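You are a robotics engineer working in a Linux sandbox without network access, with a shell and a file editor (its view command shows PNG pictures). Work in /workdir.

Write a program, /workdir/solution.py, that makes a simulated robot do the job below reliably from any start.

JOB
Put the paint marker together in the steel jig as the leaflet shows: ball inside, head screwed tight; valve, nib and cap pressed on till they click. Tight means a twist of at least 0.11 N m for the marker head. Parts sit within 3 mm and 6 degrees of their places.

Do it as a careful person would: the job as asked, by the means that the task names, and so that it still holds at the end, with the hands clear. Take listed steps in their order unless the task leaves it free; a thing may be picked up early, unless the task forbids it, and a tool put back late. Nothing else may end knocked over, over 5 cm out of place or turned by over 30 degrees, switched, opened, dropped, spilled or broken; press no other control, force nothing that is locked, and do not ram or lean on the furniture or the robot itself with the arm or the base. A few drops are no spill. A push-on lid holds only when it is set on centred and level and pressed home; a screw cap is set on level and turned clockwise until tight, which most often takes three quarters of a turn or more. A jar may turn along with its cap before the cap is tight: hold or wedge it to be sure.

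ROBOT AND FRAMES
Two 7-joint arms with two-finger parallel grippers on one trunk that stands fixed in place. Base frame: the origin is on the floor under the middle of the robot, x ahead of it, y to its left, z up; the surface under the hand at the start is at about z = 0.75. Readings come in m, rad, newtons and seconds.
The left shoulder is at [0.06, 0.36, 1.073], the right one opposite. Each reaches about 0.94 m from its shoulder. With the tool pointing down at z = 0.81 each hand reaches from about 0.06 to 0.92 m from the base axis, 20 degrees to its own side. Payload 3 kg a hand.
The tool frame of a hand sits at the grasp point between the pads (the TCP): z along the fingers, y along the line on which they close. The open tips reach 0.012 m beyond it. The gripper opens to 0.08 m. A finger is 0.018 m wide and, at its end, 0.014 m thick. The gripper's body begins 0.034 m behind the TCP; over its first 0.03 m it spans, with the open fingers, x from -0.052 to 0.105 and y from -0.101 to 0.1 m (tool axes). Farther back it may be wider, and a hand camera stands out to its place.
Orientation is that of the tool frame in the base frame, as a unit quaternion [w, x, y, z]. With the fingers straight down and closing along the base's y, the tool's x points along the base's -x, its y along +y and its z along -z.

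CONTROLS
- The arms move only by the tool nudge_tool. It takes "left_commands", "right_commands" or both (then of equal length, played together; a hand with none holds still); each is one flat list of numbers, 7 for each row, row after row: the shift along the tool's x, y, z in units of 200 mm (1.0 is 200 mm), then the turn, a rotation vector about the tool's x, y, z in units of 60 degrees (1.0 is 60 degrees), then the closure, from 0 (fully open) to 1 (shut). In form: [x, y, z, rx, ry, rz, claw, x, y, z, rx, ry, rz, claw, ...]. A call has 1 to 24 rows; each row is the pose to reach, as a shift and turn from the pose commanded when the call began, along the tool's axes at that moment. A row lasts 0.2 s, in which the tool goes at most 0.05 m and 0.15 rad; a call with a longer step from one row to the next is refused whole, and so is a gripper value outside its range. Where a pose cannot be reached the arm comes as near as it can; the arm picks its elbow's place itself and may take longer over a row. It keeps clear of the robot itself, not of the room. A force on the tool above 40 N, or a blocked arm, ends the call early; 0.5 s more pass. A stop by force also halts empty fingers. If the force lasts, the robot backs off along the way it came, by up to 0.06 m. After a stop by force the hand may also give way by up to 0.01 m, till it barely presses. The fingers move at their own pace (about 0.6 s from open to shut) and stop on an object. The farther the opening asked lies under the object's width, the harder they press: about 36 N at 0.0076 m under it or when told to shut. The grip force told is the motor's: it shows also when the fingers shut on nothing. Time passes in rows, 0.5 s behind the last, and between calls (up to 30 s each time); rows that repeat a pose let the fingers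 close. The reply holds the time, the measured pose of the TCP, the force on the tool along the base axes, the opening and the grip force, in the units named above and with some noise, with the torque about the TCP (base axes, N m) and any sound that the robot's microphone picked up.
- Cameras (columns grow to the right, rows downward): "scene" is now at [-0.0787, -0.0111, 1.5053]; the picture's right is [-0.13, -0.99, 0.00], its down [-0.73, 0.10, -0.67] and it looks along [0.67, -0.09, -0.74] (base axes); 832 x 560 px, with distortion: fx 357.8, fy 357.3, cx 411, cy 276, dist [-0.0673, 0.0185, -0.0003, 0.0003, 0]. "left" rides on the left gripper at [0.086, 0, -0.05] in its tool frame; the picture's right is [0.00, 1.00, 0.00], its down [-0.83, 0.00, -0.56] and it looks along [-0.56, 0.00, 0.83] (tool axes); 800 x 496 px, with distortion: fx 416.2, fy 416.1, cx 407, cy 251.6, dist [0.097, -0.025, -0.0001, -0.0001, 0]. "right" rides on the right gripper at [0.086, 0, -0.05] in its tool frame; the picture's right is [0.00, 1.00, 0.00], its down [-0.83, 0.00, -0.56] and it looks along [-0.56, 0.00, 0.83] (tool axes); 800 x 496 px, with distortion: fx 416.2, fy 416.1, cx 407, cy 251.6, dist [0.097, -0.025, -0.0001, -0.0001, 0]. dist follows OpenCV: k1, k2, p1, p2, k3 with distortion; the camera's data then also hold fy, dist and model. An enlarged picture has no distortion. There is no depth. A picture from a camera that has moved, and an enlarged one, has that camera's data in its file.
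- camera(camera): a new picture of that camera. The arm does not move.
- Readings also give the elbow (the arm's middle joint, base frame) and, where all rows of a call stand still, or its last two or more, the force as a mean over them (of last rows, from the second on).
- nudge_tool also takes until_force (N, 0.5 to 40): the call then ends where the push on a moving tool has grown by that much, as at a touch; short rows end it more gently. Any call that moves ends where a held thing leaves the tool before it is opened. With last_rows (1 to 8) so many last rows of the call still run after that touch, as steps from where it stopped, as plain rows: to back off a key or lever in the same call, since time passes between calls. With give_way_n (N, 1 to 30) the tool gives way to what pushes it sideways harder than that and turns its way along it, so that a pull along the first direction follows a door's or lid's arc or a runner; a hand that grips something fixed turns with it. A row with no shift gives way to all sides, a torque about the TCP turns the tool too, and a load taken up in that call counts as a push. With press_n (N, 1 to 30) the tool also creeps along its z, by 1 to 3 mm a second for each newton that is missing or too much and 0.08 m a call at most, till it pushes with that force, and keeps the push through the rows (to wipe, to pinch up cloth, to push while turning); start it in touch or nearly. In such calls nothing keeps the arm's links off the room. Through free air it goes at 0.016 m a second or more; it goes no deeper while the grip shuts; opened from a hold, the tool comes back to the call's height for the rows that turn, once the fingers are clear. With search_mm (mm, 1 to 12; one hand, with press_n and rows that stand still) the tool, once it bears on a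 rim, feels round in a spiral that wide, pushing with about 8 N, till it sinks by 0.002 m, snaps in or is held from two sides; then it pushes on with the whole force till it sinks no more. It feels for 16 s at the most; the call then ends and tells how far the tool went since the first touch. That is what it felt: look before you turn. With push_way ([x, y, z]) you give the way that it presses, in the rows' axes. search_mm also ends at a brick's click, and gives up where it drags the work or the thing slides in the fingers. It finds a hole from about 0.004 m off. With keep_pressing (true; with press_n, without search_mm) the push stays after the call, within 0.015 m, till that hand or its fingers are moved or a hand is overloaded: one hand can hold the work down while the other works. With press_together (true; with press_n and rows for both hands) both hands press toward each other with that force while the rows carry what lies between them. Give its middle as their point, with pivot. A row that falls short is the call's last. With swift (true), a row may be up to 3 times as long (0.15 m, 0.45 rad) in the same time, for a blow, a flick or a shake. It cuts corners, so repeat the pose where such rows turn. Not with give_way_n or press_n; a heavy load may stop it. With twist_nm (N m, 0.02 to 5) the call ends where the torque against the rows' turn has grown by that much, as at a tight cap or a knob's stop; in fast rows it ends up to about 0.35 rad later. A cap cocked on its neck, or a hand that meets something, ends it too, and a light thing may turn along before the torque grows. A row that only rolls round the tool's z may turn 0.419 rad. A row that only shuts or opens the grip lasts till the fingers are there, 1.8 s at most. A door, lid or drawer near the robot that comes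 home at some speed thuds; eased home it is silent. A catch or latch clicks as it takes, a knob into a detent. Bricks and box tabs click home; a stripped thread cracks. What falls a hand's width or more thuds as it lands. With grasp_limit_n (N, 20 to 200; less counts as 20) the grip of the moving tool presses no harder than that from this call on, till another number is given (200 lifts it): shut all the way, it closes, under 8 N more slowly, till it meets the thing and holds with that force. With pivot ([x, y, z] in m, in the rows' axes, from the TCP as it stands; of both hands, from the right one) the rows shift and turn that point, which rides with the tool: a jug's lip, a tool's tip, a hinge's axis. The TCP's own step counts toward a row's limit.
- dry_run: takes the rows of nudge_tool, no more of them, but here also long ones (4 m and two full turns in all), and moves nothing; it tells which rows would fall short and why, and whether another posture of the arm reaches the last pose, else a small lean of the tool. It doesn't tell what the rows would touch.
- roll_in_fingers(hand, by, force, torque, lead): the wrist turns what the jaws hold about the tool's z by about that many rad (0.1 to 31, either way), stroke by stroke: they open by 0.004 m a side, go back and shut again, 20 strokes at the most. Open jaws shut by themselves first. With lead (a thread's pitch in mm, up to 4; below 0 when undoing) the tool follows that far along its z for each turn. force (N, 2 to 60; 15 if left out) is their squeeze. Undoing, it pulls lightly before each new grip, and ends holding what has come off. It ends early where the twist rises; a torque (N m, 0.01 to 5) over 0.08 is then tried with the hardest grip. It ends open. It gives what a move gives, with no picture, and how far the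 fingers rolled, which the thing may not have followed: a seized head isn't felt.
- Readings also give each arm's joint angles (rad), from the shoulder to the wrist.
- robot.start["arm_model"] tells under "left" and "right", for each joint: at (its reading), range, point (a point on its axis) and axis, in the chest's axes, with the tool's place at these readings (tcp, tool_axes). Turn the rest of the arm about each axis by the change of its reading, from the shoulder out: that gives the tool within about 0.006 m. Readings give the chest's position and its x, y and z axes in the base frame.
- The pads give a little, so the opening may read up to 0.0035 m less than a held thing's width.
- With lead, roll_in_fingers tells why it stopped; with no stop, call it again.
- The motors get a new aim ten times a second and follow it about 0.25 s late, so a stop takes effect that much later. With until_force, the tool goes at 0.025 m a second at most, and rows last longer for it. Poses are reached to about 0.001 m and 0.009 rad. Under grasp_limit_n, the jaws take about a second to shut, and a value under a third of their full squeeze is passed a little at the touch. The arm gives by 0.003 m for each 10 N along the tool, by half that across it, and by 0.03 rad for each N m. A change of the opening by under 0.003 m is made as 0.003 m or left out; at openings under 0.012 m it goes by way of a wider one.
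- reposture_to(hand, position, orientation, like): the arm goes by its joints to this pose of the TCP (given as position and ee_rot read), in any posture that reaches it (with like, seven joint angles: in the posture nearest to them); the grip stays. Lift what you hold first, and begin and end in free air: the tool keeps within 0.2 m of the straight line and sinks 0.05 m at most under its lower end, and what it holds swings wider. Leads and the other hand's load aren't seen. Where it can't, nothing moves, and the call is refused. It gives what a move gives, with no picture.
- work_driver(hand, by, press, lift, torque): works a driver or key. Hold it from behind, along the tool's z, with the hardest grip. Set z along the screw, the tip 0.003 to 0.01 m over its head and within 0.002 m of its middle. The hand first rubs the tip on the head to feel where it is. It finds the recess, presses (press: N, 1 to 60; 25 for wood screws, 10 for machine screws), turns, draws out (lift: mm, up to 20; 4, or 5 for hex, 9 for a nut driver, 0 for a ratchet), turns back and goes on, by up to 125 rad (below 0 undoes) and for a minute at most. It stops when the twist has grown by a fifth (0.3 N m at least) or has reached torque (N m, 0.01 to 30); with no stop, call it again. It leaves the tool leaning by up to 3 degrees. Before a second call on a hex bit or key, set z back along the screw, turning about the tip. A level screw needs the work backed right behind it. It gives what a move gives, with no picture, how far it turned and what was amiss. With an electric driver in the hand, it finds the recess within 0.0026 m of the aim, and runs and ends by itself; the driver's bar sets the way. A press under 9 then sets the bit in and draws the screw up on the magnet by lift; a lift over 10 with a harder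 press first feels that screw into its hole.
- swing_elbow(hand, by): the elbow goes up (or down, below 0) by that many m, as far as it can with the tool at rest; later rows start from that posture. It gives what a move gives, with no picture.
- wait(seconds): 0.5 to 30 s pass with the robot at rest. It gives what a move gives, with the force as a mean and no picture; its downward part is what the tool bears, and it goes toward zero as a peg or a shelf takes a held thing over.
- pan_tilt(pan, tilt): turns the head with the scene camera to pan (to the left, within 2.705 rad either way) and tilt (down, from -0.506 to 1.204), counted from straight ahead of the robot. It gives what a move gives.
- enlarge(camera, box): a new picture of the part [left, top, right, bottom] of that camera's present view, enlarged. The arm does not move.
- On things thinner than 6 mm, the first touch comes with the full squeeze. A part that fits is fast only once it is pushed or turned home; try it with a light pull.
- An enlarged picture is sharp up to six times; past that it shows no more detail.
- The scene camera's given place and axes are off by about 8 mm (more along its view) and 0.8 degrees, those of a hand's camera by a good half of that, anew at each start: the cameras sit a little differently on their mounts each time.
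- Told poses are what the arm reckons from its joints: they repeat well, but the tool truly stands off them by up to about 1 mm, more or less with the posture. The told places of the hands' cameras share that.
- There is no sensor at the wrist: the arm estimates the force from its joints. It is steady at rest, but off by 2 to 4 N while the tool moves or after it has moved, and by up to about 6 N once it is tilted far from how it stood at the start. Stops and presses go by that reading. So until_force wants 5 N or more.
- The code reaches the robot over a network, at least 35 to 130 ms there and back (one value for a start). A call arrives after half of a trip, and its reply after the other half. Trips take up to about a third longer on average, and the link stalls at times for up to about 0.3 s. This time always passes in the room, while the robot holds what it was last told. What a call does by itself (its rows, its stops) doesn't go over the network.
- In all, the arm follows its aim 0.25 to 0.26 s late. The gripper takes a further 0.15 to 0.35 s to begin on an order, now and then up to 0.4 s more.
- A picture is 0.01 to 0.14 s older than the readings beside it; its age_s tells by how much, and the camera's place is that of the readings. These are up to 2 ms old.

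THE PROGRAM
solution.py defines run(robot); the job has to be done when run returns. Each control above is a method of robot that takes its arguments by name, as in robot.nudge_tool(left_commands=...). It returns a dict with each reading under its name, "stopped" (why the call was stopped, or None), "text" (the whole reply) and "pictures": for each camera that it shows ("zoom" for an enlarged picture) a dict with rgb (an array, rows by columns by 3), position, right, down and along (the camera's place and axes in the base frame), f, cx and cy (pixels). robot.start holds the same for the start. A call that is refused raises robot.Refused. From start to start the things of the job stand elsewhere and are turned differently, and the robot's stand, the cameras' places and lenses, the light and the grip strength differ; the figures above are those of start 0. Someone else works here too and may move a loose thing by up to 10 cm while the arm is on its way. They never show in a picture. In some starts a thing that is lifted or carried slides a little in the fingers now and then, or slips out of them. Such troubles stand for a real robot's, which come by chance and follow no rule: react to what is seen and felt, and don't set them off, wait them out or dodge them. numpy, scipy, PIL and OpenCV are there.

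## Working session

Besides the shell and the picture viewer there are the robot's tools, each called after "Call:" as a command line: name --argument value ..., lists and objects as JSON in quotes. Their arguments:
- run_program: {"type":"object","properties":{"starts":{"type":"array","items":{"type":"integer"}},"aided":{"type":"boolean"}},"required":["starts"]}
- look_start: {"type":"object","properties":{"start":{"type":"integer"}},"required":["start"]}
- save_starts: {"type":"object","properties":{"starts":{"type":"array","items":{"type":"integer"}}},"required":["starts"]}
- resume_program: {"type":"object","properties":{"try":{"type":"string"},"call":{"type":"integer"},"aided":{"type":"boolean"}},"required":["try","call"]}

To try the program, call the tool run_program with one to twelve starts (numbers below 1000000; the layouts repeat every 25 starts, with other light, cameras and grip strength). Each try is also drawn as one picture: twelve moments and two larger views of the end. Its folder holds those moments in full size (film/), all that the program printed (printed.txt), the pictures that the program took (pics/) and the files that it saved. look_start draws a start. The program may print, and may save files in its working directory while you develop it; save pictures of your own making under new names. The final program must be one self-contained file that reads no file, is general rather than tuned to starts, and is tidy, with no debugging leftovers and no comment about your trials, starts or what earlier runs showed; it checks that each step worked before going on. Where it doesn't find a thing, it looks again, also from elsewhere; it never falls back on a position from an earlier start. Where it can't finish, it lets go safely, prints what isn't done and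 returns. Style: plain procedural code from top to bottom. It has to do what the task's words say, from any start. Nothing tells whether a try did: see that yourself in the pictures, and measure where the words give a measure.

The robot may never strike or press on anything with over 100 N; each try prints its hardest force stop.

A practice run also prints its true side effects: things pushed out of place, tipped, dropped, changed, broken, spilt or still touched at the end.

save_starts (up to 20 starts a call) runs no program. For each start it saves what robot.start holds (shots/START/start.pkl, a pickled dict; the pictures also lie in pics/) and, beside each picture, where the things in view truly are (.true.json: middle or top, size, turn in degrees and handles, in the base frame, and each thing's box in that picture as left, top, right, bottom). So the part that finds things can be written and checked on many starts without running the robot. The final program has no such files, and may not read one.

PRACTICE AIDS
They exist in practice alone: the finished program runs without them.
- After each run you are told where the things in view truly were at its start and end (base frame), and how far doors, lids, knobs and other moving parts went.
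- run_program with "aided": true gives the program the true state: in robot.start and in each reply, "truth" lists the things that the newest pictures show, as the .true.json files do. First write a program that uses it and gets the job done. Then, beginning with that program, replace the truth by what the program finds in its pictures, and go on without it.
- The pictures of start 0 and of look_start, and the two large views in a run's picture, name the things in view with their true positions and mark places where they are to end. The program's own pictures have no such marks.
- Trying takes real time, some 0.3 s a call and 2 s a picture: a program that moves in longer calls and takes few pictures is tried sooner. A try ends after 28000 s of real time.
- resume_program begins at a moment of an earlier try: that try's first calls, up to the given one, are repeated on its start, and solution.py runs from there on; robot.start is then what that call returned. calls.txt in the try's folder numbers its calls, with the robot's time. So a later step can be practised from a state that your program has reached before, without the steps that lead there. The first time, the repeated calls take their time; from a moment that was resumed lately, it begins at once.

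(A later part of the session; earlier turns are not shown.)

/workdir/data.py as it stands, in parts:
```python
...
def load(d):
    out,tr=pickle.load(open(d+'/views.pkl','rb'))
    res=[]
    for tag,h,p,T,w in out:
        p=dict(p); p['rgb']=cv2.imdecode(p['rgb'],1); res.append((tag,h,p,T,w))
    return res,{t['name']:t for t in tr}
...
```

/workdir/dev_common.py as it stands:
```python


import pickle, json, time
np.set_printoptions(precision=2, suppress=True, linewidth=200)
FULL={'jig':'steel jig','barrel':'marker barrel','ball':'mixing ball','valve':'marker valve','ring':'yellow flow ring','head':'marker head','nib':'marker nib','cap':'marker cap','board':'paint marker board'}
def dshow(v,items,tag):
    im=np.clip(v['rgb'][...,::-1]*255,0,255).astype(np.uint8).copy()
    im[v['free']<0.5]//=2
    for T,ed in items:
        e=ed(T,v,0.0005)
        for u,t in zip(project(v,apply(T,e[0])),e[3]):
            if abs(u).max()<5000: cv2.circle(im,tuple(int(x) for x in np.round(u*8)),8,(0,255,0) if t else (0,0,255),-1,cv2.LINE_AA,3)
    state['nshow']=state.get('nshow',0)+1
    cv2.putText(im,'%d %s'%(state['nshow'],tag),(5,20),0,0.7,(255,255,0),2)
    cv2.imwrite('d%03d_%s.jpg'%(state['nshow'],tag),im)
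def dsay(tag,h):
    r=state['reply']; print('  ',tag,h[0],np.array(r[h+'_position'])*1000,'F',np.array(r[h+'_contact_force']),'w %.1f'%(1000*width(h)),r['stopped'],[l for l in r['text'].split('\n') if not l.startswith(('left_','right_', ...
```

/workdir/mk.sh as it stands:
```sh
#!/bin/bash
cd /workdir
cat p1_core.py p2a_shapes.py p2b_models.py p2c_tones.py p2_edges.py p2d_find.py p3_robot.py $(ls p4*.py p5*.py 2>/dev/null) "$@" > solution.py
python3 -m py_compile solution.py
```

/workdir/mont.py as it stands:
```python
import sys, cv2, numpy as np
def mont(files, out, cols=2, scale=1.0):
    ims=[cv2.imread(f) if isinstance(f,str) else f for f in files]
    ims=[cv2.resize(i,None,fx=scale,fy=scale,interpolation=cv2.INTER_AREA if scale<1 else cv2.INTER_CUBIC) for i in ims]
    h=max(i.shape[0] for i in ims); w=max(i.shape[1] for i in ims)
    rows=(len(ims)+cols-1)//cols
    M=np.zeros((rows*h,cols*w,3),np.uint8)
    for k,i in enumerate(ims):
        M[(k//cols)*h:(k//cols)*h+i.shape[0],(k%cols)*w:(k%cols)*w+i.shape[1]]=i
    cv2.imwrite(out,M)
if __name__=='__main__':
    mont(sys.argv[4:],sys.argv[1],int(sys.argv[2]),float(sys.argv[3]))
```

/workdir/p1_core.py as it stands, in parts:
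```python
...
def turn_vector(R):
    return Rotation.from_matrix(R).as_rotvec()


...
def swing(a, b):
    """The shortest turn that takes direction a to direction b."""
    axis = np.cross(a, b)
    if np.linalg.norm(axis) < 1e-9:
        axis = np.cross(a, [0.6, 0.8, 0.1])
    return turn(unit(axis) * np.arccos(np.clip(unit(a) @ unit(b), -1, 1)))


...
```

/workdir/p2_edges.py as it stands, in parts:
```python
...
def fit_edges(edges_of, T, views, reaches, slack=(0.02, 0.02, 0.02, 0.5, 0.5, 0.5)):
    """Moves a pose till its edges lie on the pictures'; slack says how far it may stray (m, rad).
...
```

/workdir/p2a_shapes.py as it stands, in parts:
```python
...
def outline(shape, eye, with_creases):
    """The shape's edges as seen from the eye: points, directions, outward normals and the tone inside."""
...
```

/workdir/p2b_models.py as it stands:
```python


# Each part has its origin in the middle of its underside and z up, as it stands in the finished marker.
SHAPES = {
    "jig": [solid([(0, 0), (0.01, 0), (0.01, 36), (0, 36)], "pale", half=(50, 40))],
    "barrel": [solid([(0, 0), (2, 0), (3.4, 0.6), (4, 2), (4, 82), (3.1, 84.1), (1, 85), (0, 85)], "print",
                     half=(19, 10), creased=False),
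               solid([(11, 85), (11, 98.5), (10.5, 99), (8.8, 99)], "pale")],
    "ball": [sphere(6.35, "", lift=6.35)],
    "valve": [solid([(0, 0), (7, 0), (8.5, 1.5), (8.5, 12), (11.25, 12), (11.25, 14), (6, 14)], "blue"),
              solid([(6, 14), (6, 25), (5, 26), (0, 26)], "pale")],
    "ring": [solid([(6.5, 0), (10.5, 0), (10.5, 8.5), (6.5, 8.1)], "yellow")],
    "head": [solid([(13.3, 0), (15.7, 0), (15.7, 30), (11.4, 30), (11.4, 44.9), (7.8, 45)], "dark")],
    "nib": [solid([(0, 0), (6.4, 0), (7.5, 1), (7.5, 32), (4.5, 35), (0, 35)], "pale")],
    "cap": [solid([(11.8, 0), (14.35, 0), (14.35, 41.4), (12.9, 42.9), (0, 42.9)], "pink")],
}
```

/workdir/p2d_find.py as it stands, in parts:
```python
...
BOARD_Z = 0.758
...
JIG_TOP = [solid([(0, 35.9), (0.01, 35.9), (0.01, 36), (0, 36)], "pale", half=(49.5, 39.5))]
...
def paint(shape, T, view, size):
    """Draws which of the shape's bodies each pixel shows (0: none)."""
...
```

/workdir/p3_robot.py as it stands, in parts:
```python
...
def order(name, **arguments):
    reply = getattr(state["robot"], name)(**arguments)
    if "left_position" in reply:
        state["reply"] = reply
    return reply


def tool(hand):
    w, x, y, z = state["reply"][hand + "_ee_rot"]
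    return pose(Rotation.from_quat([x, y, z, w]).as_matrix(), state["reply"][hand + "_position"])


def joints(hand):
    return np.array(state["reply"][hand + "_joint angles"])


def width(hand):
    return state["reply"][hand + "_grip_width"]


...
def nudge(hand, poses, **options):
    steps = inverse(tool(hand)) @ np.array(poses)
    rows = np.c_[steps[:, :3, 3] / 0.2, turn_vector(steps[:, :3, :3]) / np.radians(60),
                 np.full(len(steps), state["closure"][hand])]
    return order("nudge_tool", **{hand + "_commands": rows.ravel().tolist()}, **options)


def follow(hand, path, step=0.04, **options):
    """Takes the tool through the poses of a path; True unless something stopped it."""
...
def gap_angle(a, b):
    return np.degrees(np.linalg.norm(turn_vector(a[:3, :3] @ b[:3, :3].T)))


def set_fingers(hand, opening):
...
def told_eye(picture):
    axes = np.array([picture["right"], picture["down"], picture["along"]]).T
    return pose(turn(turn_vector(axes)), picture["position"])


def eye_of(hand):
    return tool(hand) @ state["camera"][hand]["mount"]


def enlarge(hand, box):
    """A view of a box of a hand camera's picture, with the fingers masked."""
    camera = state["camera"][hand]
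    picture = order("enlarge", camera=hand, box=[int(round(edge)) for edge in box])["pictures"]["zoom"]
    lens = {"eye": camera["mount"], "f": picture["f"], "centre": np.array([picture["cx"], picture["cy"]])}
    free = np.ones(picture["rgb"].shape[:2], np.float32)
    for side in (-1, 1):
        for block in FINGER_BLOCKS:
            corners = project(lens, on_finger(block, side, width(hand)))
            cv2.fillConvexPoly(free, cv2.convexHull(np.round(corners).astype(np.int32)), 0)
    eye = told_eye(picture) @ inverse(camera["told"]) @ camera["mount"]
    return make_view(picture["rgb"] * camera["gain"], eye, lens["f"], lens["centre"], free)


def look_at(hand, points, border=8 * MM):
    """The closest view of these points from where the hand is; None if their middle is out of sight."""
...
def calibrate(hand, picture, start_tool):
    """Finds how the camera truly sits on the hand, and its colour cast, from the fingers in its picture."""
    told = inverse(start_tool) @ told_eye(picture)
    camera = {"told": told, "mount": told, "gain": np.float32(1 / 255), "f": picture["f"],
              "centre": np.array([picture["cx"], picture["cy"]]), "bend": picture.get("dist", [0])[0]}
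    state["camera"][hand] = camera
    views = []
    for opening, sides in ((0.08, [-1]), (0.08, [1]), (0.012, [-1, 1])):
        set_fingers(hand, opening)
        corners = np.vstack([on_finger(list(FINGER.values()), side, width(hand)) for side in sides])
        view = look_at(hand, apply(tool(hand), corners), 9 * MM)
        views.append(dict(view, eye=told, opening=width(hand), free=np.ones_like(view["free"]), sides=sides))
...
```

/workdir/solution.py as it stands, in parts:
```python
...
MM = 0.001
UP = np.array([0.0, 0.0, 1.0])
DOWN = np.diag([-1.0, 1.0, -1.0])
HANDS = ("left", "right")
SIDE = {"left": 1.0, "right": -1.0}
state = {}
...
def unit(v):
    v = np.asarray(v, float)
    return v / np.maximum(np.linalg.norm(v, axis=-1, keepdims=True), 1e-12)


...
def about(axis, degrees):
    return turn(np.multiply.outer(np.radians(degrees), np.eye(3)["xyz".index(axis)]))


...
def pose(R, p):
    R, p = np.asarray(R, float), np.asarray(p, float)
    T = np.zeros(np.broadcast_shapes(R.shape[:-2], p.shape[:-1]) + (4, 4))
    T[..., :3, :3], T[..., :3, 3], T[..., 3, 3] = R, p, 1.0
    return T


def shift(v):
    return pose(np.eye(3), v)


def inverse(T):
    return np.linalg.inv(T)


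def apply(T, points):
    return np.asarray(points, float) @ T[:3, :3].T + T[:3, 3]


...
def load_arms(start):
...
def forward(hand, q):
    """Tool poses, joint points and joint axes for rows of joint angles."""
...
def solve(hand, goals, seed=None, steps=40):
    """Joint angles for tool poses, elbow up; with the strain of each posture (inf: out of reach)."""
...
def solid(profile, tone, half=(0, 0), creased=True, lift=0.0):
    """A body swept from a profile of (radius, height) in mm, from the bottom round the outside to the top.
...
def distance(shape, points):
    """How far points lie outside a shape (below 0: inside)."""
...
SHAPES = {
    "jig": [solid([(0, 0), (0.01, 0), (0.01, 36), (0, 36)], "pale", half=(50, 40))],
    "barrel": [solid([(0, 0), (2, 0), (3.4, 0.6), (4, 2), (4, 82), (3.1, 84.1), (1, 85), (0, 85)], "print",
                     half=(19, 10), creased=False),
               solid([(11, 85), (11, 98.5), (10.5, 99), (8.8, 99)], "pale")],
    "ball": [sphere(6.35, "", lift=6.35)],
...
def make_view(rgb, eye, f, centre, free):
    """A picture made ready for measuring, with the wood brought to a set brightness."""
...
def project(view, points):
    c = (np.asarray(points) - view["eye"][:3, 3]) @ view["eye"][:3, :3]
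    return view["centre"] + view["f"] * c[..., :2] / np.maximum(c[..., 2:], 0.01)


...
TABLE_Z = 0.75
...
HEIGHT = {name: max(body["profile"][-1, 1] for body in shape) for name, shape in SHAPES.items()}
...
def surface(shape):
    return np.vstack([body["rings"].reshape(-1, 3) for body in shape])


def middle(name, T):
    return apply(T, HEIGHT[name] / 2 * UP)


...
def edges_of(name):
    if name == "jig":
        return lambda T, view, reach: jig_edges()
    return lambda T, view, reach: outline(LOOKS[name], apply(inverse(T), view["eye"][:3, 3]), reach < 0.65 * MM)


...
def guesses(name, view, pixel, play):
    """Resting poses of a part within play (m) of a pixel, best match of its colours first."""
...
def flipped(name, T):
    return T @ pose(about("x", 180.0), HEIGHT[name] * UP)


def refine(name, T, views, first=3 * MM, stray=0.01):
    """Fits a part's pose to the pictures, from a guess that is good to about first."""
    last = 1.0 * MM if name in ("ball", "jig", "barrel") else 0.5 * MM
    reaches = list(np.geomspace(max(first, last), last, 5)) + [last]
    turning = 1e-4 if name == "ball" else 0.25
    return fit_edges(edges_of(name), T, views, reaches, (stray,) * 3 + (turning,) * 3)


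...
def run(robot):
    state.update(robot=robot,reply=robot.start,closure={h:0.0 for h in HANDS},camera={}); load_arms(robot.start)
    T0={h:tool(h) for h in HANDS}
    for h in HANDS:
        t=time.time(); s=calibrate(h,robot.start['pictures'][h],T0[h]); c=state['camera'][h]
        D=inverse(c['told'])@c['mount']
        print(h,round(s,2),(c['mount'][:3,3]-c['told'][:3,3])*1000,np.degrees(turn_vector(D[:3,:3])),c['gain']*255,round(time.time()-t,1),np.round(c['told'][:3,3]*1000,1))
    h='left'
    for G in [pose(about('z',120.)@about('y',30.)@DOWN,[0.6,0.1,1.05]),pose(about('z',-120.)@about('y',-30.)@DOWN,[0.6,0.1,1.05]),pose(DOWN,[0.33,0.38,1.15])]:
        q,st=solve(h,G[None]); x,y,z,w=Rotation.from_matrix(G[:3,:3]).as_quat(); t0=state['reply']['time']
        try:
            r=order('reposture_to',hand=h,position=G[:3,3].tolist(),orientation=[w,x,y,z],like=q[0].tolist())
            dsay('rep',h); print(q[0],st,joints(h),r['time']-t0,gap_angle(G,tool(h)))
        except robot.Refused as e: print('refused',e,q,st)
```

View /workdir/tmp/m1.png

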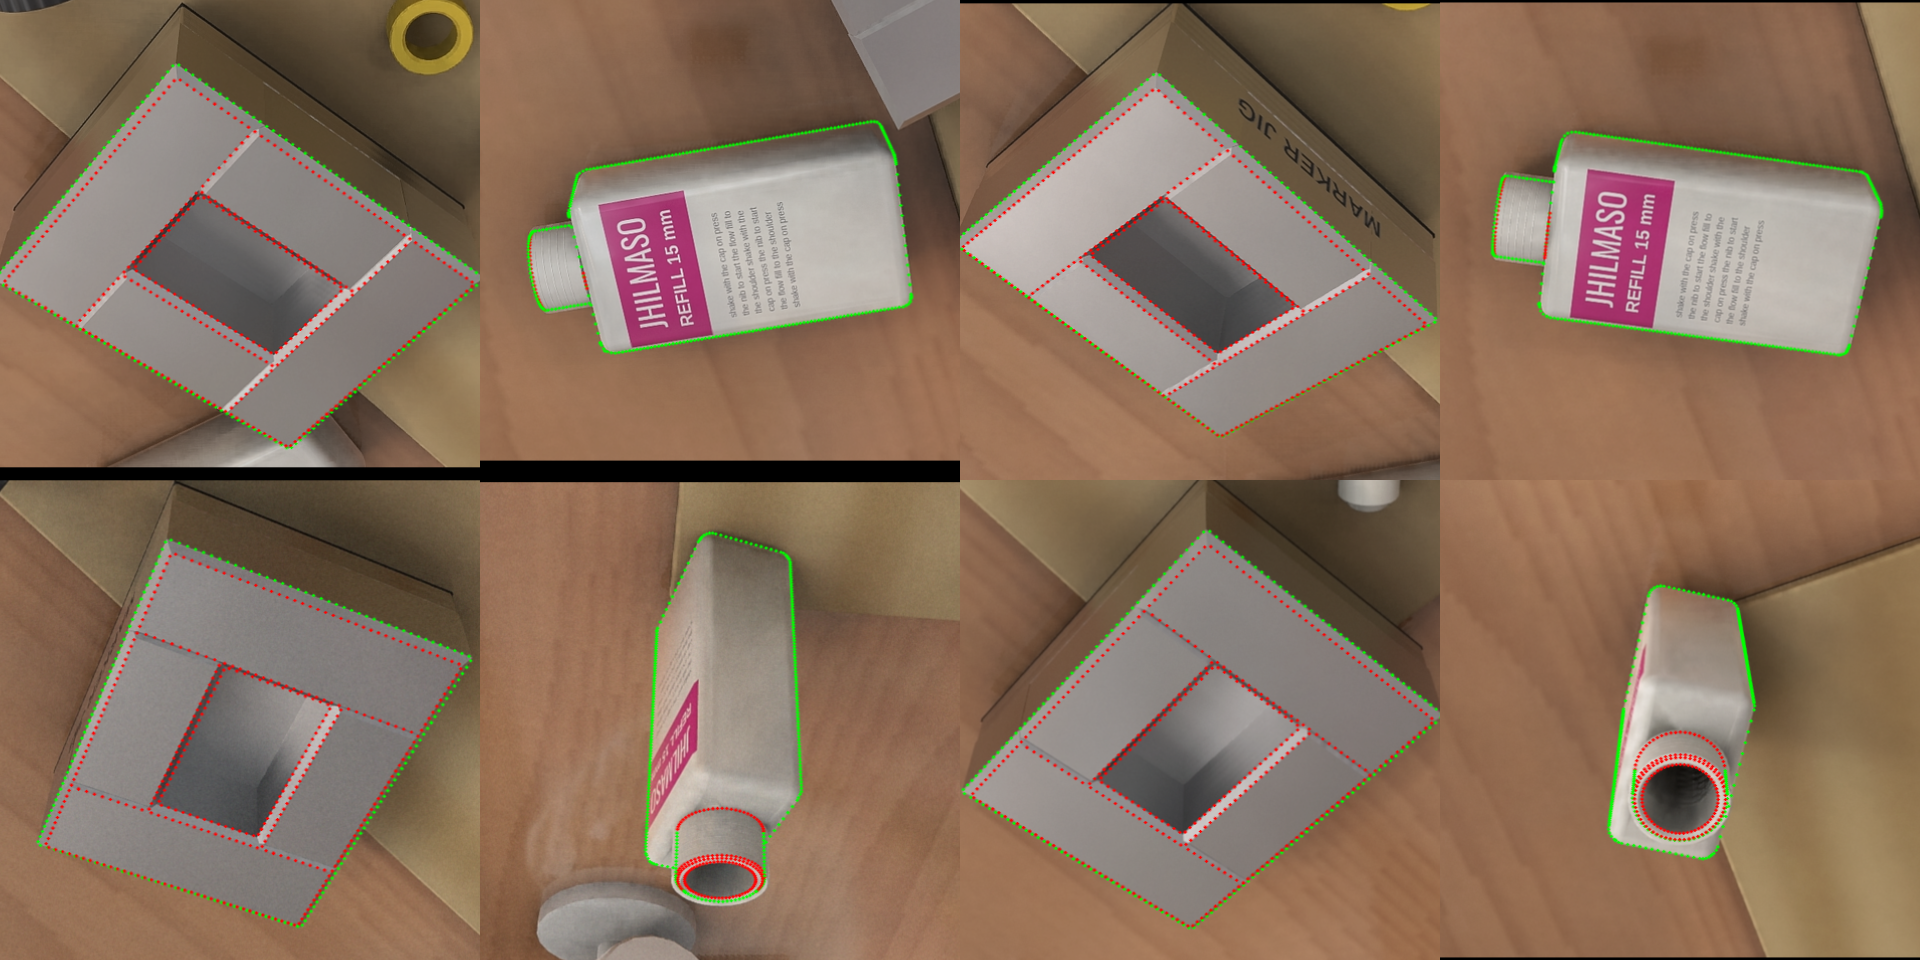

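```bash
cd /workdir
python3 - <<'EOF'
s=open('p3_robot.py').read()
s=s.replace('''    eye = told_eye(picture) @ inverse(camera["told"]) @ camera["mount"]
    return make_view(picture["rgb"] * camera["gain"], eye, lens["f"], lens["centre"], free)''','''    return make_view(picture["rgb"] * camera["gain"], eye_of(hand), lens["f"], lens["centre"], free)''')
s=s.replace('camera = {"told": told, "mount": told,','camera = {"mount": told,')
open('p3_robot.py','w').write(s)
EOF
cat > p4_plan.py <<'EOF'


# --------------------------------------------------------------- clearance

def post(radius, height, half=(0, 0)):
    return [solid([(0, 0), (radius, 0), (radius, height), (0, height)], "board", half)]


# What stands on and round the board, from the middle of its underside, with how much it may be grazed (m).
WORKPLACE = [
    (shift([0, 0, -0.002]), post(0.01, 8, (155, 90)), 0.0),
    (shift([-0.062, 0.049, 0]), post(12.5, 22), 1.5 * MM),
    (shift([0.0785, 0.0545, 0]), post(8.5, 17), 1.5 * MM),
    (shift([0.133, 0.022, 0]), post(13.5, 21), 1.5 * MM),
    (pose(about("x", 27.0), [0.02, -0.35, -0.03]), post(10, 320, (210, 55)), -0.01),
    (shift([-0.162, -0.261, 0]), post(38, 46), -0.008),
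    (shift([0.378, -0.101, 0]), post(45, 90), -0.008),
    (shift([0.365, -0.315, 0]), post(120, 130), -0.008),
    (shift([0.73, 0, 0]), post(10, 150, (300, 600)), -0.008),
]
LEAST_GAP = 2.6 * MM


def grid(xs, ys, zs, radius):
    points = np.stack(np.meshgrid(xs, ys, zs), -1).reshape(-1, 3)
    return np.c_[points, np.full(len(points), radius)] * MM


def gripper(opening):
    """The hand as balls (x, y, z, radius) in the tool's frame."""
    finger = np.vstack([grid(np.linspace(-9, 9, 5), [0, 7, 14.5], [12.5, 8, 3.5, -1, -5], 0),
                        grid([-8, 0, 8], [11, 16], [-12], 3), grid([-8, 0, 8], [10, 21], [-20, -28], 4)])
    fingers = [(finger + [0, opening / 2, 0, 0]) * [1, side, 1, 1] for side in (-1, 1)]
    across = np.linspace(-93, 93, 12)
    body = [grid([-16, 0, 16], across, [-42], 10), grid([-43, 43], across, [-53], 11),
            grid([-30, 30], [-90, 90], [-75, -100], 22), grid([-36], [-45, 0, 45], [-85], 20),
            grid([62], np.linspace(-45, 45, 5), [-55], 13), grid([79], np.linspace(-45, 45, 5), [-61], 13),
            grid([96], np.linspace(-45, 45, 5), [-69], 13), grid([85], [-30, 30], [-95], 30),
            grid([0], [0], [-110, -160, -210], 65)]
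    return np.vstack(fingers + body)


def arm_balls(hand, q):
    """The forearm and wrist as balls, for rows of joint angles."""
    points = forward(hand, q)[1]
    share = np.linspace(0, 1, 5)[:, None]
    centres = points[:, None, 3] * (1 - share) + points[:, None, 4] * share
    return np.concatenate([centres, np.full(centres.shape[:2] + (1,), 0.1)], 2)


def carried(poses, balls):
    centres = np.einsum("nij,kj->nki", poses[:, :3, :3], balls[:, :3]) + poses[:, None, :3, 3]
    return np.concatenate([centres, np.broadcast_to(balls[:, 3:], centres.shape[:2] + (1,))], 2)


def obstacles(without=()):
    things = [(state["board"] @ T, shape, graze) for T, shape, graze in WORKPLACE] if "board" in state else []
    for name, T in state["at"].items():
        if name not in without:
            things.append((T, SHAPES[name], 0.0 if name in ("jig", "barrel") else 2.2 * MM))
    return things


def clearance(balls, things):
    """For each row of balls, the least gap to the table and the things; up to 5 cm."""
    gaps = np.minimum(balls[..., 2] - balls[..., 3] - TABLE_Z + 2 * MM, 0.05)
    for T, shape, graze in things:
        local = apply(inverse(T), balls[..., :3])
        extent = np.abs(surface(shape)).max(0)
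        near = np.all(np.abs(local) < extent + 0.05 + balls[..., 3:], -1)
        gaps[near] = np.minimum(gaps[near], distance(shape, local[near]) - balls[near][:, 3] + graze)
    return gaps.min(1)


def arm_clearance(hand, q):
    """Gaps of the forearm to the things, and of the whole arm to the other arm."""
    other = HANDS[1 - HANDS.index(hand)]
    coarse = grid([0, 50], [-45, 45], [-70], 70)
    own, others = (np.concatenate([arm_balls(h, angles), carried(forward(h, angles)[0], coarse)], 1)
                   for h, angles in ((hand, q), (other, joints(other)[None])))
    apart = np.linalg.norm(own[:, :, None, :3] - others[0, :, :3], axis=3) - own[:, :, None, 3] - others[0, :, 3]
    return np.minimum(clearance(own[:, :5], obstacles()), apart.min((1, 2)))


# ------------------------------------------------------------------ travel

def hull(hand):
    """The hand with what it holds, as balls."""
    balls = gripper(width(hand))
    if state["held"].get(hand):
        name, in_hand = state["held"][hand]
        points = apply(in_hand, surface(SHAPES[name])[::5])
        balls = np.vstack([balls, np.c_[points, np.zeros(len(points))]])
    return balls


def glide(hand, q, goal):
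    """Goes by the joints to a posture and its pose, in legs short enough to keep to the planned way."""
    first = joints(hand)
    legs = int(np.max(np.abs(q - first) * [1.3, 2, 1.3, 2, 1.3, 1.3, 0.3])) + 1
    for leg in range(1, legs + 1):
        like = first + (q - first) * leg / legs
        T = goal if leg == legs else forward(hand, like[None])[0][0]
        x, y, z, w = Rotation.from_matrix(T[:3, :3]).as_quat()
        try:
            if order("reposture_to", hand=hand, position=T[:3, 3].tolist(), orientation=[w, x, y, z],
                     like=like.tolist())["stopped"]:
                return False
        except state["robot"].Refused:
            if not follow(hand, forward(hand, np.linspace(joints(hand), like, 12))[0][1:]):
                return False
    return True


def travel(hand, goal, q=None):
    """Goes to a pose through free air: up as far as needed, across by the joints, and down."""
    if q is None:
        q = solve(hand, goal[None])[0][0]
    balls, things, best = hull(hand), obstacles(), None
    for height in (0, 0.93, 0.98, 1.03, 1.08, 1.14, 1.2, 1.28):
        ends = np.array([tool(hand), goal])
        raised = ends[:, 2, 3] < height
        ends[raised, 2, 3] = height
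        high = np.array([joints(hand), q])
        if raised.any():
            high[raised] = solve(hand, ends[raised], high[raised], 15)[0]
            ends[raised] = forward(hand, high[raised])[0]
        way = np.linspace(*high, int(np.abs(high[1] - high[0]).max() / 0.05) + 3)
        gap = min(clearance(carried(forward(hand, way)[0], balls), things).min(), arm_clearance(hand, way).min())
        if best is None or gap > best[0] + 2 * MM:
            best = (gap, ends, high, raised)
        if gap > 0.03:
            break
    gap, ends, high, raised = best
    if gap < 5 * MM or (raised[0] and not follow(hand, [ends[0]])):
        return False
    if np.abs(high[1] - joints(hand)).max() < 0.15:
        return follow(hand, [ends[1], goal])
    return glide(hand, high[1], ends[1]) and (not raised[1] or follow(hand, [goal]))


def park(hand):
    return travel(hand, pose(DOWN, [0.3, 0.4 * SIDE[hand], 1.15]))


# ------------------------------------------------------- choosing the grasp

# Height of the pads' lowest corner on each part, and the part's width there (mm).
HOLD = {"barrel": (58, 28), "ball": (1, 12.7), "valve": (14.8, 12), "ring": (1, 21), "head": (7, 31.4),
        "nib": (18, 15), "cap": (16, 28.7)}
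# Height of each part's underside over the barrel's: where it first meets the marker, and where it is home (mm).
MOUTH = {"barrel": 30, "ball": 101, "valve": 99, "ring": 113, "head": 101, "nib": 131, "cap": 131}
HOME = {"barrel": 0, "ball": 100, "valve": 87, "ring": 101, "head": 88, "nib": 114, "cap": 117}
POCKET_FLOOR = 6 * MM
PAD_MIDDLE = 3.75 * MM
PLAY = 4.5 * MM
STAND_OFF = 0.08


def settled(name, T):
    """The same pose with the freedom that the part's symmetry leaves taken out."""
    if name == "ball":
        return shift(middle(name, T) - HEIGHT[name] / 2 * UP)
    if name == "ring" and T[2, 2] < 0:
        T = flipped(name, T)
    if name in ("jig", "barrel"):
        return T
    y = unit(np.cross(T[:3, 2], UP if abs(T[2, 2]) < 0.98 else [1.0, 0, 0]))
    return pose(np.array([np.cross(y, T[:3, 2]), y, T[:3, 2]]).T, T[:3, 3])


def span(name, spin):
    return (46 if name == "barrel" and spin % 180 == 90 else HOLD[name][1]) * MM


def grasps(name):
    """Ways to hold a part: the tool's pose in the part's frame, the kind of hold, its spin and its cost."""
    ways = []
    for lean in (-90, -75, -60, -50, -40, -30, -15, 0, 15, 30, 45, 60, 75, 90):
        low = HOLD[name][0] - 3 * (name == "ring" and abs(lean) > 30)
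        height = low + 9 * abs(np.sin(np.radians(lean))) + 8.75 * np.cos(np.radians(lean))
        for aside in (-5, -2.5, 0, 2.5, 5):
            R = about("y", float(lean)) @ DOWN
            kind = pose(R, np.array([aside, 0, height]) * MM - PAD_MIDDLE * R[:, 2])
            cost = 0.5 * (aside / 5) ** 2 + 0.5 * abs(lean) / 45 + 0.4 * (lean > 0) + 0.5 * (lean > 30)
            for spin in range(0, 360, 90 if name == "barrel" else 15):
                ways.append((pose(about("z", float(spin)), [0, 0, 0]) @ kind, (lean, aside), spin, cost))
    return ways


def penalty(gap):
    return np.where(gap < LEAST_GAP, np.inf, 0.8 * np.maximum(0, 1 - gap / (8 * MM)) ** 2 + 0.2 * (1 - gap / 0.05))


def hand_cost(poses, opening, things, backs):
    """How near the hand comes to things at these poses and on the way to them along its fingers."""
    gaps = np.full(len(poses), 0.05)
    for back in backs:
        free = gaps >= LEAST_GAP
        if free.any():
            gaps[free] = np.minimum(gaps[free], clearance(carried(poses[free] @ shift(-back * UP), gripper(opening)), things))
    return penalty(gaps)


def arm_cost(hand, poses, before):
    """Cost of the arm's postures at these poses and at those before them, with the latter postures."""
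    q, strain = solve(hand, poses)
    q_before, strain_before = solve(hand, before, q, 12)
    return strain + 0.5 * strain_before + penalty(arm_clearance(hand, q) / 2), q_before


def seat(name, height):
    """Where a part is when its underside is that high (mm) on the marker's axis."""
    base = state["at"]["jig"] @ shift(POCKET_FLOOR * UP) if name == "barrel" else state["at"]["barrel"]
    return base @ shift(height * MM * UP)


def fittings(name, grasp, opening, hands):
    """For each hand, the best way to fit the part that it holds like this: cost, turn of the part, posture."""
    turns = pose(about("z", np.arange(0, 360, 180.0 if name == "barrel" else 15.0)), [0, 0, 0])
    home = seat(name, HOME[name] + 4 * (name == "ring")) @ turns @ grasp
    cost = hand_cost(home, opening, obstacles([name]), (0, 0.03))
    free = np.flatnonzero(np.isfinite(cost))
    best = {hand: (np.inf, None, None) for hand in hands}
    for hand in hands if len(free) else ():
        more, q = arm_cost(hand, home[free], seat(name, MOUTH[name] + 12) @ turns[free] @ grasp)
        k = np.argmin(cost[free] + more)
        best[hand] = (cost[free][k] + more[k], turns[free][k], q[k])
    return best


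def pickings(name):
    """Feasible ways to pick a part where it lies, the cheapest first."""
    T = state["at"][name]
    ways = [way for way in grasps(name) if (T @ way[0])[2, 2] < -0.55 and abs((T @ way[0])[2, 1]) < 0.55]
    poses = T @ np.array([way[0] for way in ways])
    openings = np.array([span(name, way[2]) + 2 * PLAY for way in ways])
    cost = np.array([way[3] for way in ways]) + 2 * poses[:, 2, 1] ** 2
    for opening in set(openings):
        same = openings == opening
        cost[same] += hand_cost(poses[same], opening, obstacles(), (0, 0.008, 0.02, 0.04))
    free = np.flatnonzero(np.isfinite(cost))
    found = []
    for hand in HANDS if len(free) else ():
        more, q = arm_cost(hand, poses[free], poses[free] @ shift(-STAND_OFF * UP))
        found += [{"hand": hand, "grasp": ways[k][0], "kind": ways[k][1], "spin": ways[k][2], "pose": poses[k],
                   "opening": openings[k], "cost": cost[k] + extra, "q": angles}
                  for k, extra, angles in zip(free, more, q) if np.isfinite(extra)]
    return sorted(found, key=lambda way: way["cost"])


def choose(name):
    """The best way to pick a part from which the same hand can fit it; None if there is none."""
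    best, least, known = None, np.inf, {}
    for way in pickings(name):
        if way["cost"] > least:
            break
        kind = (way["kind"], way["spin"] % 180 * (name == "barrel"))
        if kind not in known:
            known[kind] = fittings(name, way["grasp"], way["opening"], HANDS)
        near = gap_angle(tool(way["hand"]), way["pose"]) < 6
        total = way["cost"] + known[kind][way["hand"]][0] + 0.4 * (not near)
        if total < least:
            best, least = dict(way, total=total), total
    return best
EOF
cat > ex3.py <<'EOF'
def inspect(hand,name,point,play):
    r=np.linalg.norm(surface(SHAPES[name])-HEIGHT[name]/2*UP,axis=1).max()
    v=look_at(hand,point+r*np.vstack([np.eye(3),-np.eye(3)]),play)
    c=[T for s,T in guesses(name,v,project(v,point),play)[:3]]
    if name in('cap','nib') or (name=='barrel' and c[0][2,2]<0.5): c.append(flipped(name,c[0]))
    T,s=max((refine(name,T,[v],4*MM) for T in c),key=lambda x:x[1])
    dshow(v,[(T,edges_of(name))],name)
    return settled(name,T),s
def save(tag): pickle.dump({k:v for k,v in state.items() if k not in('robot','reply')},open(tag+'.pkl','wb'))
def run(robot):
    state.update(robot=robot,reply=robot.start,closure={h:0.0 for h in HANDS},camera={},at={},held={}); load_arms(robot.start)
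    tr={t['name']:t for t in robot.start['truth']}
    for h in HANDS: print(calibrate(h,robot.start['pictures'][h],tool(h)))
    state['board']=shift(tr[FULL['board']]['centre'][:2]+[0.75])
    follow('right',[pose(DOWN,[0.3,-0.4,1.15])])
    travel('left',pose(about('x',-8.)@about('y',18.)@DOWN,[0.50,0.13,1.24]))
    for n in SHAPES:
        P=np.array(tr[FULL[n]]['centre']); T,s=inspect('left',n,P,0.01); state['at'][n]=T
        print(n,round(s,2),(middle(n,T)-P)*1000,T[:3,2])
    park('left')
    save('s0')
EOF
./mk.sh dev_common.py ex3.py
```

```text
(no output)
```

Call:
run_program --starts '[1]' --aided true

```text
start 1: the program ran to its end; ended at 24 s after 28 calls; force stops 0; side effects: none; picture: runs/012_start1/film.png
truly, at the start (base frame, m): steel jig middle [0.612, -0.009, 0.776], turned 175.0 degrees; marker barrel middle [0.78, -0.032, 0.807], turned 54.0 degrees; mixing ball middle [0.501, 0.027, 0.764], turned -21.0 degrees; yellow flow ring middle [0.679, 0.114, 0.762], turned 29.0 degrees; marker valve middle [0.782, 0.062, 0.773], turned -174.0 degrees; marker head middle [0.507, 0.128, 0.774], turned -66.0 degrees; marker nib middle [0.745, 0.135, 0.765], turned 102.0 degrees; marker cap middle [0.505, -0.021, 0.772], turned -5.0 degrees; paint marker leaflet middle [0.65, -0.348, 0.883], turned -180.0 degrees; purple tape roll middle [0.468, -0.211, 0.772], turned 0.0 degrees; paint marker board middle [0.63, 0.05, 0.761], turned -180.0 degrees
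truly, at the end (base frame, m): steel jig middle [0.612, -0.009, 0.776], turned 175.0 degrees; marker barrel middle [0.78, -0.032, 0.807], turned 54.0 degrees; mixing ball middle [0.501, 0.027, 0.764], turned -21.0 degrees; yellow flow ring middle [0.679, 0.114, 0.762], turned 29.0 degrees; marker valve middle [0.782, 0.062, 0.773], turned -174.0 degrees; marker head middle [0.507, 0.128, 0.774], turned -66.0 degrees; marker nib middle [0.745, 0.135, 0.765], turned 102.0 degrees; marker cap middle [0.505, -0.021, 0.772], turned -5.0 degrees
0.9308119861510102
0.8482808548681956
jig 0.55 [-0.99  0.52 -1.94] [-0. -0.  1.]
barrel 0.75 [ 0.09  0.   -2.72] [-0.01  0.    1.  ]
ball 0.84 [-0.91  0.38 -2.03] [0. 0. 1.]
valve 0.63 [-0.23  0.27 -2.97] [ 0.01 -0.    1.  ]
ring 0.95 [-0.11  0.36 -3.39] [-0.01  0.    1.  ]
head 0.61 [-0.94  0.68  0.14] [-0.21  0.98 -0.02]
nib 0.84 [-1.3   0.62 -0.55] [ 0.99  0.16 -0.  ]
cap 0.67 [-0.19 -1.47 -6.03] [-0.82  0.57  0.  ]
```

```bash
cd /workdir; ls runs/012_start1; python3 mont.py tmp/m1.png 4 0.5 runs/012_start1/d0*.jpg; cat runs/012_start1/calls.txt | tail -22 | cut -c1-200
```

```text
calls.txt
d001_jig.jpg
d002_barrel.jpg
d003_ball.jpg
d004_valve.jpg
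d005_ring.jpg
d006_head.jpg
d007_nib.jpg
d008_cap.jpg
film
film.png
pics
printed.txt
s0.pkl
solution.py
7 5.4 s nudge_tool
8 6.6 s nudge_tool
9 6.7 s enlarge
10 7.5 s nudge_tool
11 7.5 s enlarge
12 9.1 s nudge_tool
13 9.2 s enlarge
14 10.8 s nudge_tool
15 14.0 s nudge_tool
16 15.4 s reposture_to
17 16.7 s reposture_to
18 16.8 s enlarge
19 17.1 s enlarge
20 17.6 s enlarge
21 17.8 s enlarge
22 18.2 s enlarge
23 18.6 s enlarge
24 19.0 s enlarge
25 19.3 s enlarge
26 21.1 s reposture_to
27 22.4 s reposture_to
28 23.7 s reposture_to
```

View /workdir/tmp/m1.png

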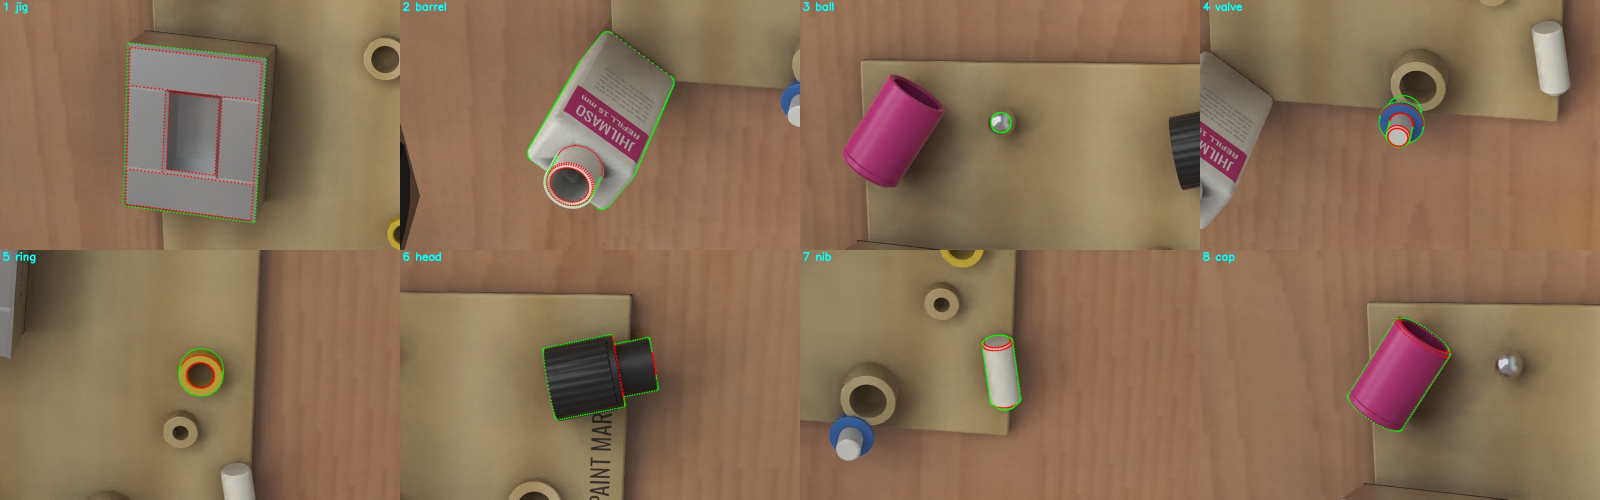

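```bash
cd /workdir; sed -i 's/(14.35, 0), (14.35, 41.4)/(14.35, 0), (14.35, 39.2), (14.35, 41.4)/' p2b_models.py
cat > offl.py <<'EOF'
import glob
for _f in ['p1_core.py','p2a_shapes.py','p2b_models.py','p2c_tones.py','p2_edges.py','p2d_find.py','p3_robot.py']+sorted(glob.glob('/workdir/p4*.py')+glob.glob('/workdir/p5*.py'))+['dev_common.py']: exec(compile(open(_f).read(),_f,'exec'))
from mont import mont
def offline(pk):
    state.update(pickle.load(open(pk,'rb')))
    rep={}
    for h in HANDS:
        G=pose(DOWN,[0.3,0.4*SIDE[h],1.15]); rep[h+'_joint angles']=solve(h,G[None])[0][0]; rep[h+'_position']=G[:3,3]; rep[h+'_ee_rot']=[0,0,1,0]; rep[h+'_grip_width']=0.08
    state['reply']=rep
EOF
cat > t9.py <<'EOF'
from offl import *
offline('runs/012_start1/s0.pkl')
state['at']['cap']=settled('cap',flipped('cap',state['at']['cap'])); state['at']['cap'][2,3]+=0.006
for n in list(SHAPES)[1:]:
    state['at'][n][2,3]+=0.002
    t=time.time(); w=choose(n)
    print(n,w and (w['hand'],w['kind'],w['spin'],round(w['cost'],2),round(w['total'],2),w['pose'][:3,2],w['pose'][:3,3]),round(time.time()-t,1))
    state['at'][n]=seat(n,HOME[n])
    if n=='ball': del state['at'][n]
EOF
python3 t9.py
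```

```text
barrel ('right', (-15, 0), 0, np.float64(0.61), np.float64(1.21), array([ 0.16,  0.2 , -0.97]), array([ 0.78, -0.03,  0.83])) 2.0
ball ('right', (-15, -2.5), 0, np.float64(0.98), np.float64(1.94), array([ 0.26,  0.  , -0.97]), array([0.5 , 0.03, 0.77])) 1.7
valve ('left', (0, 0), 0, np.float64(0.97), np.float64(1.6), array([-0.01,  0.  , -1.  ]), array([0.78, 0.06, 0.79])) 4.5
ring None 0.6
head ('right', (-60, 0), 180, np.float64(0.99), np.float64(1.76), array([ 0.11, -0.51, -0.86]), array([0.51, 0.13, 0.78])) 1.7
nib ('left', (-75, -2.5), 165, np.float64(1.68), np.float64(2.89), array([-0.22, -0.29, -0.93]), array([0.76, 0.14, 0.77])) 1.1
cap None 0.1
```

```bash
cd /workdir; cat >> offl.py <<'EOF'
def why(name,top=8):
    T=state['at'][name]; rows=[]
    names=['board','n1','n2','n3','leaf','tape','cam','cal','wall']+list(state['at'])
    for G,kind,spin,c in grasps(name):
        P=T@G
        if P[2,2]<-0.55 and abs(P[2,1])<0.55:
            b=np.concatenate([carried((P@shift(-k*UP))[None],gripper(span(name,spin)+2*PLAY)) for k in (0,0.008,0.02,0.04)],1)
            g=[clearance(b,[])[0]]+[clearance(b,[o])[0] for o in obstacles()]
            rows.append((min(g),kind,spin,[((['table']+names)[i],round(x*1000,1)) for i,x in enumerate(g) if x<0.004]))
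    for r in sorted(rows,key=lambda r:-r[0])[:top]: print('   ',r[1:])
EOF
cat >> t9.py <<'EOF'
offline('runs/012_start1/s0.pkl')
state['at']['cap']=settled('cap',flipped('cap',state['at']['cap'])); state['at']['cap'][2,3]+=0.008
for n in list(SHAPES)[1:-1]: state['at'][n]=seat(n,HOME[n])
print(state['at']['cap']); why('cap')
EOF
python3 t9.py | tail -12
```

```text
[[ 0.   -0.57  0.82  0.49]
 [-0.   -0.82 -0.57 -0.01]
 [ 1.    0.   -0.    0.77]
 [ 0.    0.    0.    1.  ]]
    ((-90, -5), 195, [('barrel', np.float64(1.8))])
    ((90, 5), 15, [('barrel', np.float64(1.8))])
    ((-90, -5), 210, [('board', np.float64(1.5)), ('tape', np.float64(2.4))])
    ((90, 5), 30, [('board', np.float64(1.5)), ('tape', np.float64(2.4))])
    ((-90, -2.5), 195, [('barrel', np.float64(-0.0))])
    ((90, 2.5), 15, [('barrel', np.float64(-0.0))])
    ((-90, -2.5), 210, [('table', np.float64(3.8)), ('board', np.float64(-0.4)), ('n1', np.float64(3.8)), ('n2', np.float64(3.8)), ('n3', np.float64(3.8)), ('leaf', np.float64(3.8)), ('tape', np.float64(2.5)), ('cam', np.float64(3.8)), ('cal', np.float64(3.8)), ('wall', np.float64(3.8)), ('jig', np.float64(3.8)), ('barrel', np.float64(3.8)), ('ball', np.float64(3.8)), ('valve', np.float64(3.8)), ('ring', np.float64(3.8)), ('head', np.float64(3.8)), ('nib', np.float64(3.8)), ('cap', np.float64(3.8))])
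    ((90, 2.5), 30, [('table', np.float64(3.8)), ('board', np.float64(-0.4)), ('n1', np.float64(3.8)), ('n2', np.float64(3.8)), ('n3', np.float64(3.8)), ('leaf', np.float64(3.8)), ('tape', np.float64(2.5)), ('cam', np.float64(3.8)), ('cal', np.float64(3.8)), ('wall', np.float64(3.8)), ('jig', np.float64(3.8)), ('barrel', np.float64(3.8)), ('ball', np.float64(3.8)), ('valve', np.float64(3.8)), ('ring', np.float64(3.8)), ('head', np.float64(3.8)), ('nib', np.float64(3.8)), ('cap', np.float64(3.8))])
```

```bash
cd /workdir; cat > ex4.py <<'EOF'
def save(tag): pickle.dump({k:v for k,v in state.items() if k not in('robot','reply')},open(tag+'.pkl','wb'))
def rested(name,T,view):
    pts=apply(T,surface(SHAPES[name])); on=np.all(np.abs(apply(inverse(state['board']),pts)[:,:2])<[0.153,0.088],1)
    gap=(pts[:,2]-np.where(on,BOARD_Z,TABLE_Z)).min()
    way=unit(view['eye'][:3,3]-T[:3,3])
    print('   floor gap %.1f'%(gap*1000))
    return shift(way/way[2]*np.clip(-gap,0,0.004))@T
def relook(hand,name):
    T=state['at'][name]
    v=look_at(hand,apply(T,surface(SHAPES[name])),10*MM)
    c=[T]+[G for s,G in guesses(name,v,project(v,middle(name,T)),0.012)[:2]]
    if name in('cap','nib'): c.append(flipped(name,T))
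    r=[refine(name,G,[v],4*MM) for G in c]; print('   relook',name,np.array([x[1] for x in r]))
    T,s=max(r,key=lambda x:x[1]); dshow(v,[(T,edges_of(name))],name)
    state['at'][name]=settled(name,rested(name,T,v)); print('   at',middle(name,state['at'][name])*1000,T[:3,2])
def move_exact(hand,goal,step=0.04):
    ok=follow(hand,[goal],step)
    for _ in range(2):
        if ok and np.linalg.norm(tool(hand)[:3,3]-goal[:3,3])>0.5*MM: ok=follow(hand,[goal])
    return ok
def fetch(name):
    w=choose(name)
    for k in range(3):
        h=w['hand']; print(name,h,w['kind'],w['spin'],round(w['total'],2))
        if state['held'].get('last',h)!=h: park(state['held']['last'])
        state['held']['last']=h
        set_fingers(h,0.08)
        print('   travel',travel(h,w['pose']@shift(-STAND_OFF*UP),w['q']))
        relook(h,name); w=choose(name)
        if w['hand']==h and gap_angle(tool(h),w['pose'])<10: break
    set_fingers(h,w['opening'])
    follow(h,[w['pose']@shift(-0.045*UP),w['pose']@shift(-0.012*UP)]); move_exact(h,w['pose'],0.004); dsay('at grasp',h); print('   goal',w['pose'][:3,3]*1000)
    set_fingers(h,0); dsay('gripped',h); print('   grip force',state['reply'][h+'_grip_force'])
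    state['held'][h]=(name,inverse(tool(h))@state['at'].pop(name))
    follow(h,[shift(0.04*UP)@tool(h)],0.015); dsay('lifted',h)
    return w
def stack_shape():
    sh=list(SHAPES['barrel'])
    for n in ('valve','ring','head','nib','cap'):
        if n in state['done']:
            for b in SHAPES[n]: sh.append(solid(b['profile']/MM,b['tone'],lift=HOME[n]))
    return sh
def measure(h,name):
    G=state['held'][h][1]; T=tool(h)@G
    top=seat(name,MOUTH[name])
    pts=np.vstack([apply(T,surface(SHAPES[name])),apply(state['at']['jig'],surface(JIG_TOP)) if name=='barrel' else apply(top,[[0.025,0.025,-0.03],[-0.025,-0.025,-0.03],[0.025,-0.025,-0.03],[-0.025,0.025,-0.03]])])
    v=look_at(h,pts,5*MM)
    T2,s=refine(name,T,[v],3*MM); D=inverse(tool(h))
    print('   in hand %.2f'%s,(apply(D,middle(name,T2))-apply(D,middle(name,T)))*1000,np.degrees(D[:3,:3]@turn_vector(swing(T[:3,2],T2[:3,2]))))
    v2=dict(v,free=v['free']*(cv2.dilate(paint(SHAPES[name],T2,v,v['free'].shape),np.ones((9,9)))==0))
    if name=='barrel':
        J,s=refine('jig',state['at']['jig'],[v2],3*MM); print('   jig %.2f'%s,(J-state['at']['jig'])[:3,3]*1000,J[:3,2]); state['at']['jig']=J; it=(J,jig_edges)
    else:
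        sh=stack_shape(); ed=lambda T,view,reach: tuple(x[m] for e in [outline(sh,apply(inverse(T),view['eye'][:3,3]),reach<0.65*MM)] for m in [e[0][:,2]>0.035] for x in e)
        B,s=fit_edges(ed,state['at']['barrel'],[v2],np.array([3,2,1.3,0.8,0.5,0.5])*MM,(0.003,)*3+(0.01,)*3)
        print('   stack %.2f'%s,(apply(B,0.1*UP)-apply(state['at']['barrel'],0.1*UP))*1000,B[:3,2]); state['at']['barrel']=B; it=(B,ed)
    dshow(v,[(T2,edges_of(name)),it],name+'_in')
    if name=='ball': T2=pose(T[:3,:3],middle(name,T2)-HEIGHT[name]/2*T[:3,2])
    state['held'][h]=(name,inverse(tool(h))@T2)
def aligned(h,name,height):
    T=tool(h)@state['held'][h][1]; S=seat(name,height)
    R=swing(T[:3,2],S[:3,2])@T[:3,:3]
    if name=='barrel': R=min((S[:3,:3]@about('z',a) for a in (0.,180.)),key=lambda X:np.linalg.norm(X-R))
    return pose(R,S[:3,3])@inverse(state['held'][h][1])
def level(h,name): return apply(inverse(seat(name,0))@tool(h)@state['held'][h][1],np.zeros(3))*1000
def bring(name,w):
    h=w['hand']; G=inverse(state['held'][h][1])
    c,tn,q=fittings(name,w['grasp'],w['opening'],[h])[h]
    print('   travel',c,travel(h,seat(name,MOUTH[name]+12)@tn@G,q))
    measure(h,name); move_exact(h,aligned(h,name,MOUTH[name]+5)); measure(h,name); move_exact(h,aligned(h,name,MOUTH[name]+2))
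def descend(h,name,low,step,fmax):
    F0=np.array(state['reply'][h+'_contact_force']); ax=seat(name,0)[:3,2]
    for k in range(40):
        r=nudge(h,[shift(-ax*step*MM)@tool(h)]*3); F=np.array(r[h+'_contact_force'])-F0; L=level(h,name)
        print('     ',L,'F',F,r['stopped'] or '',[l for l in r['text'].split('\n') if not l.startswith(('left_','right_','time','chest','head pan'))])
        if F@ax>fmax or L[2]<low or r['stopped']: break
def release(h,name,w):
    set_fingers(h,w['opening']); state['at'][name]=tool(h)@state['held'].pop(h)[1]; state['done'].append(name)
    follow(h,[tool(h)@shift(-0.06*UP)],0.02); set_fingers(h,0.08)
    if name=='ball': del state['at'][name]
    v=look_at(h,apply(state['at']['barrel'],surface(stack_shape())[-300:]),0.03); dshow(v,[],name+'_done')
def run(robot):
    state.update(pickle.load(open('/workdir/runs/012_start1/s0.pkl','rb'))); state.update(robot=robot,reply=robot.start,done=[])
    for n in list(SHAPES): state['at'][n][2,3]+=0.003
    for name,low,step,fmax in (('barrel',-4,3,12),('ball',101,1,5),('valve',80,1.5,28),('ring',98,1.5,8),('head',85,1.5,10)):
        w=fetch(name); bring(name,w); descend(w['hand'],name,low,step,fmax); release(w['hand'],name,w); save(name); print('CALLS',state['reply']['time'])
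EOF
./mk.sh dev_common.py ex4.py
```

```text
(no output)
```

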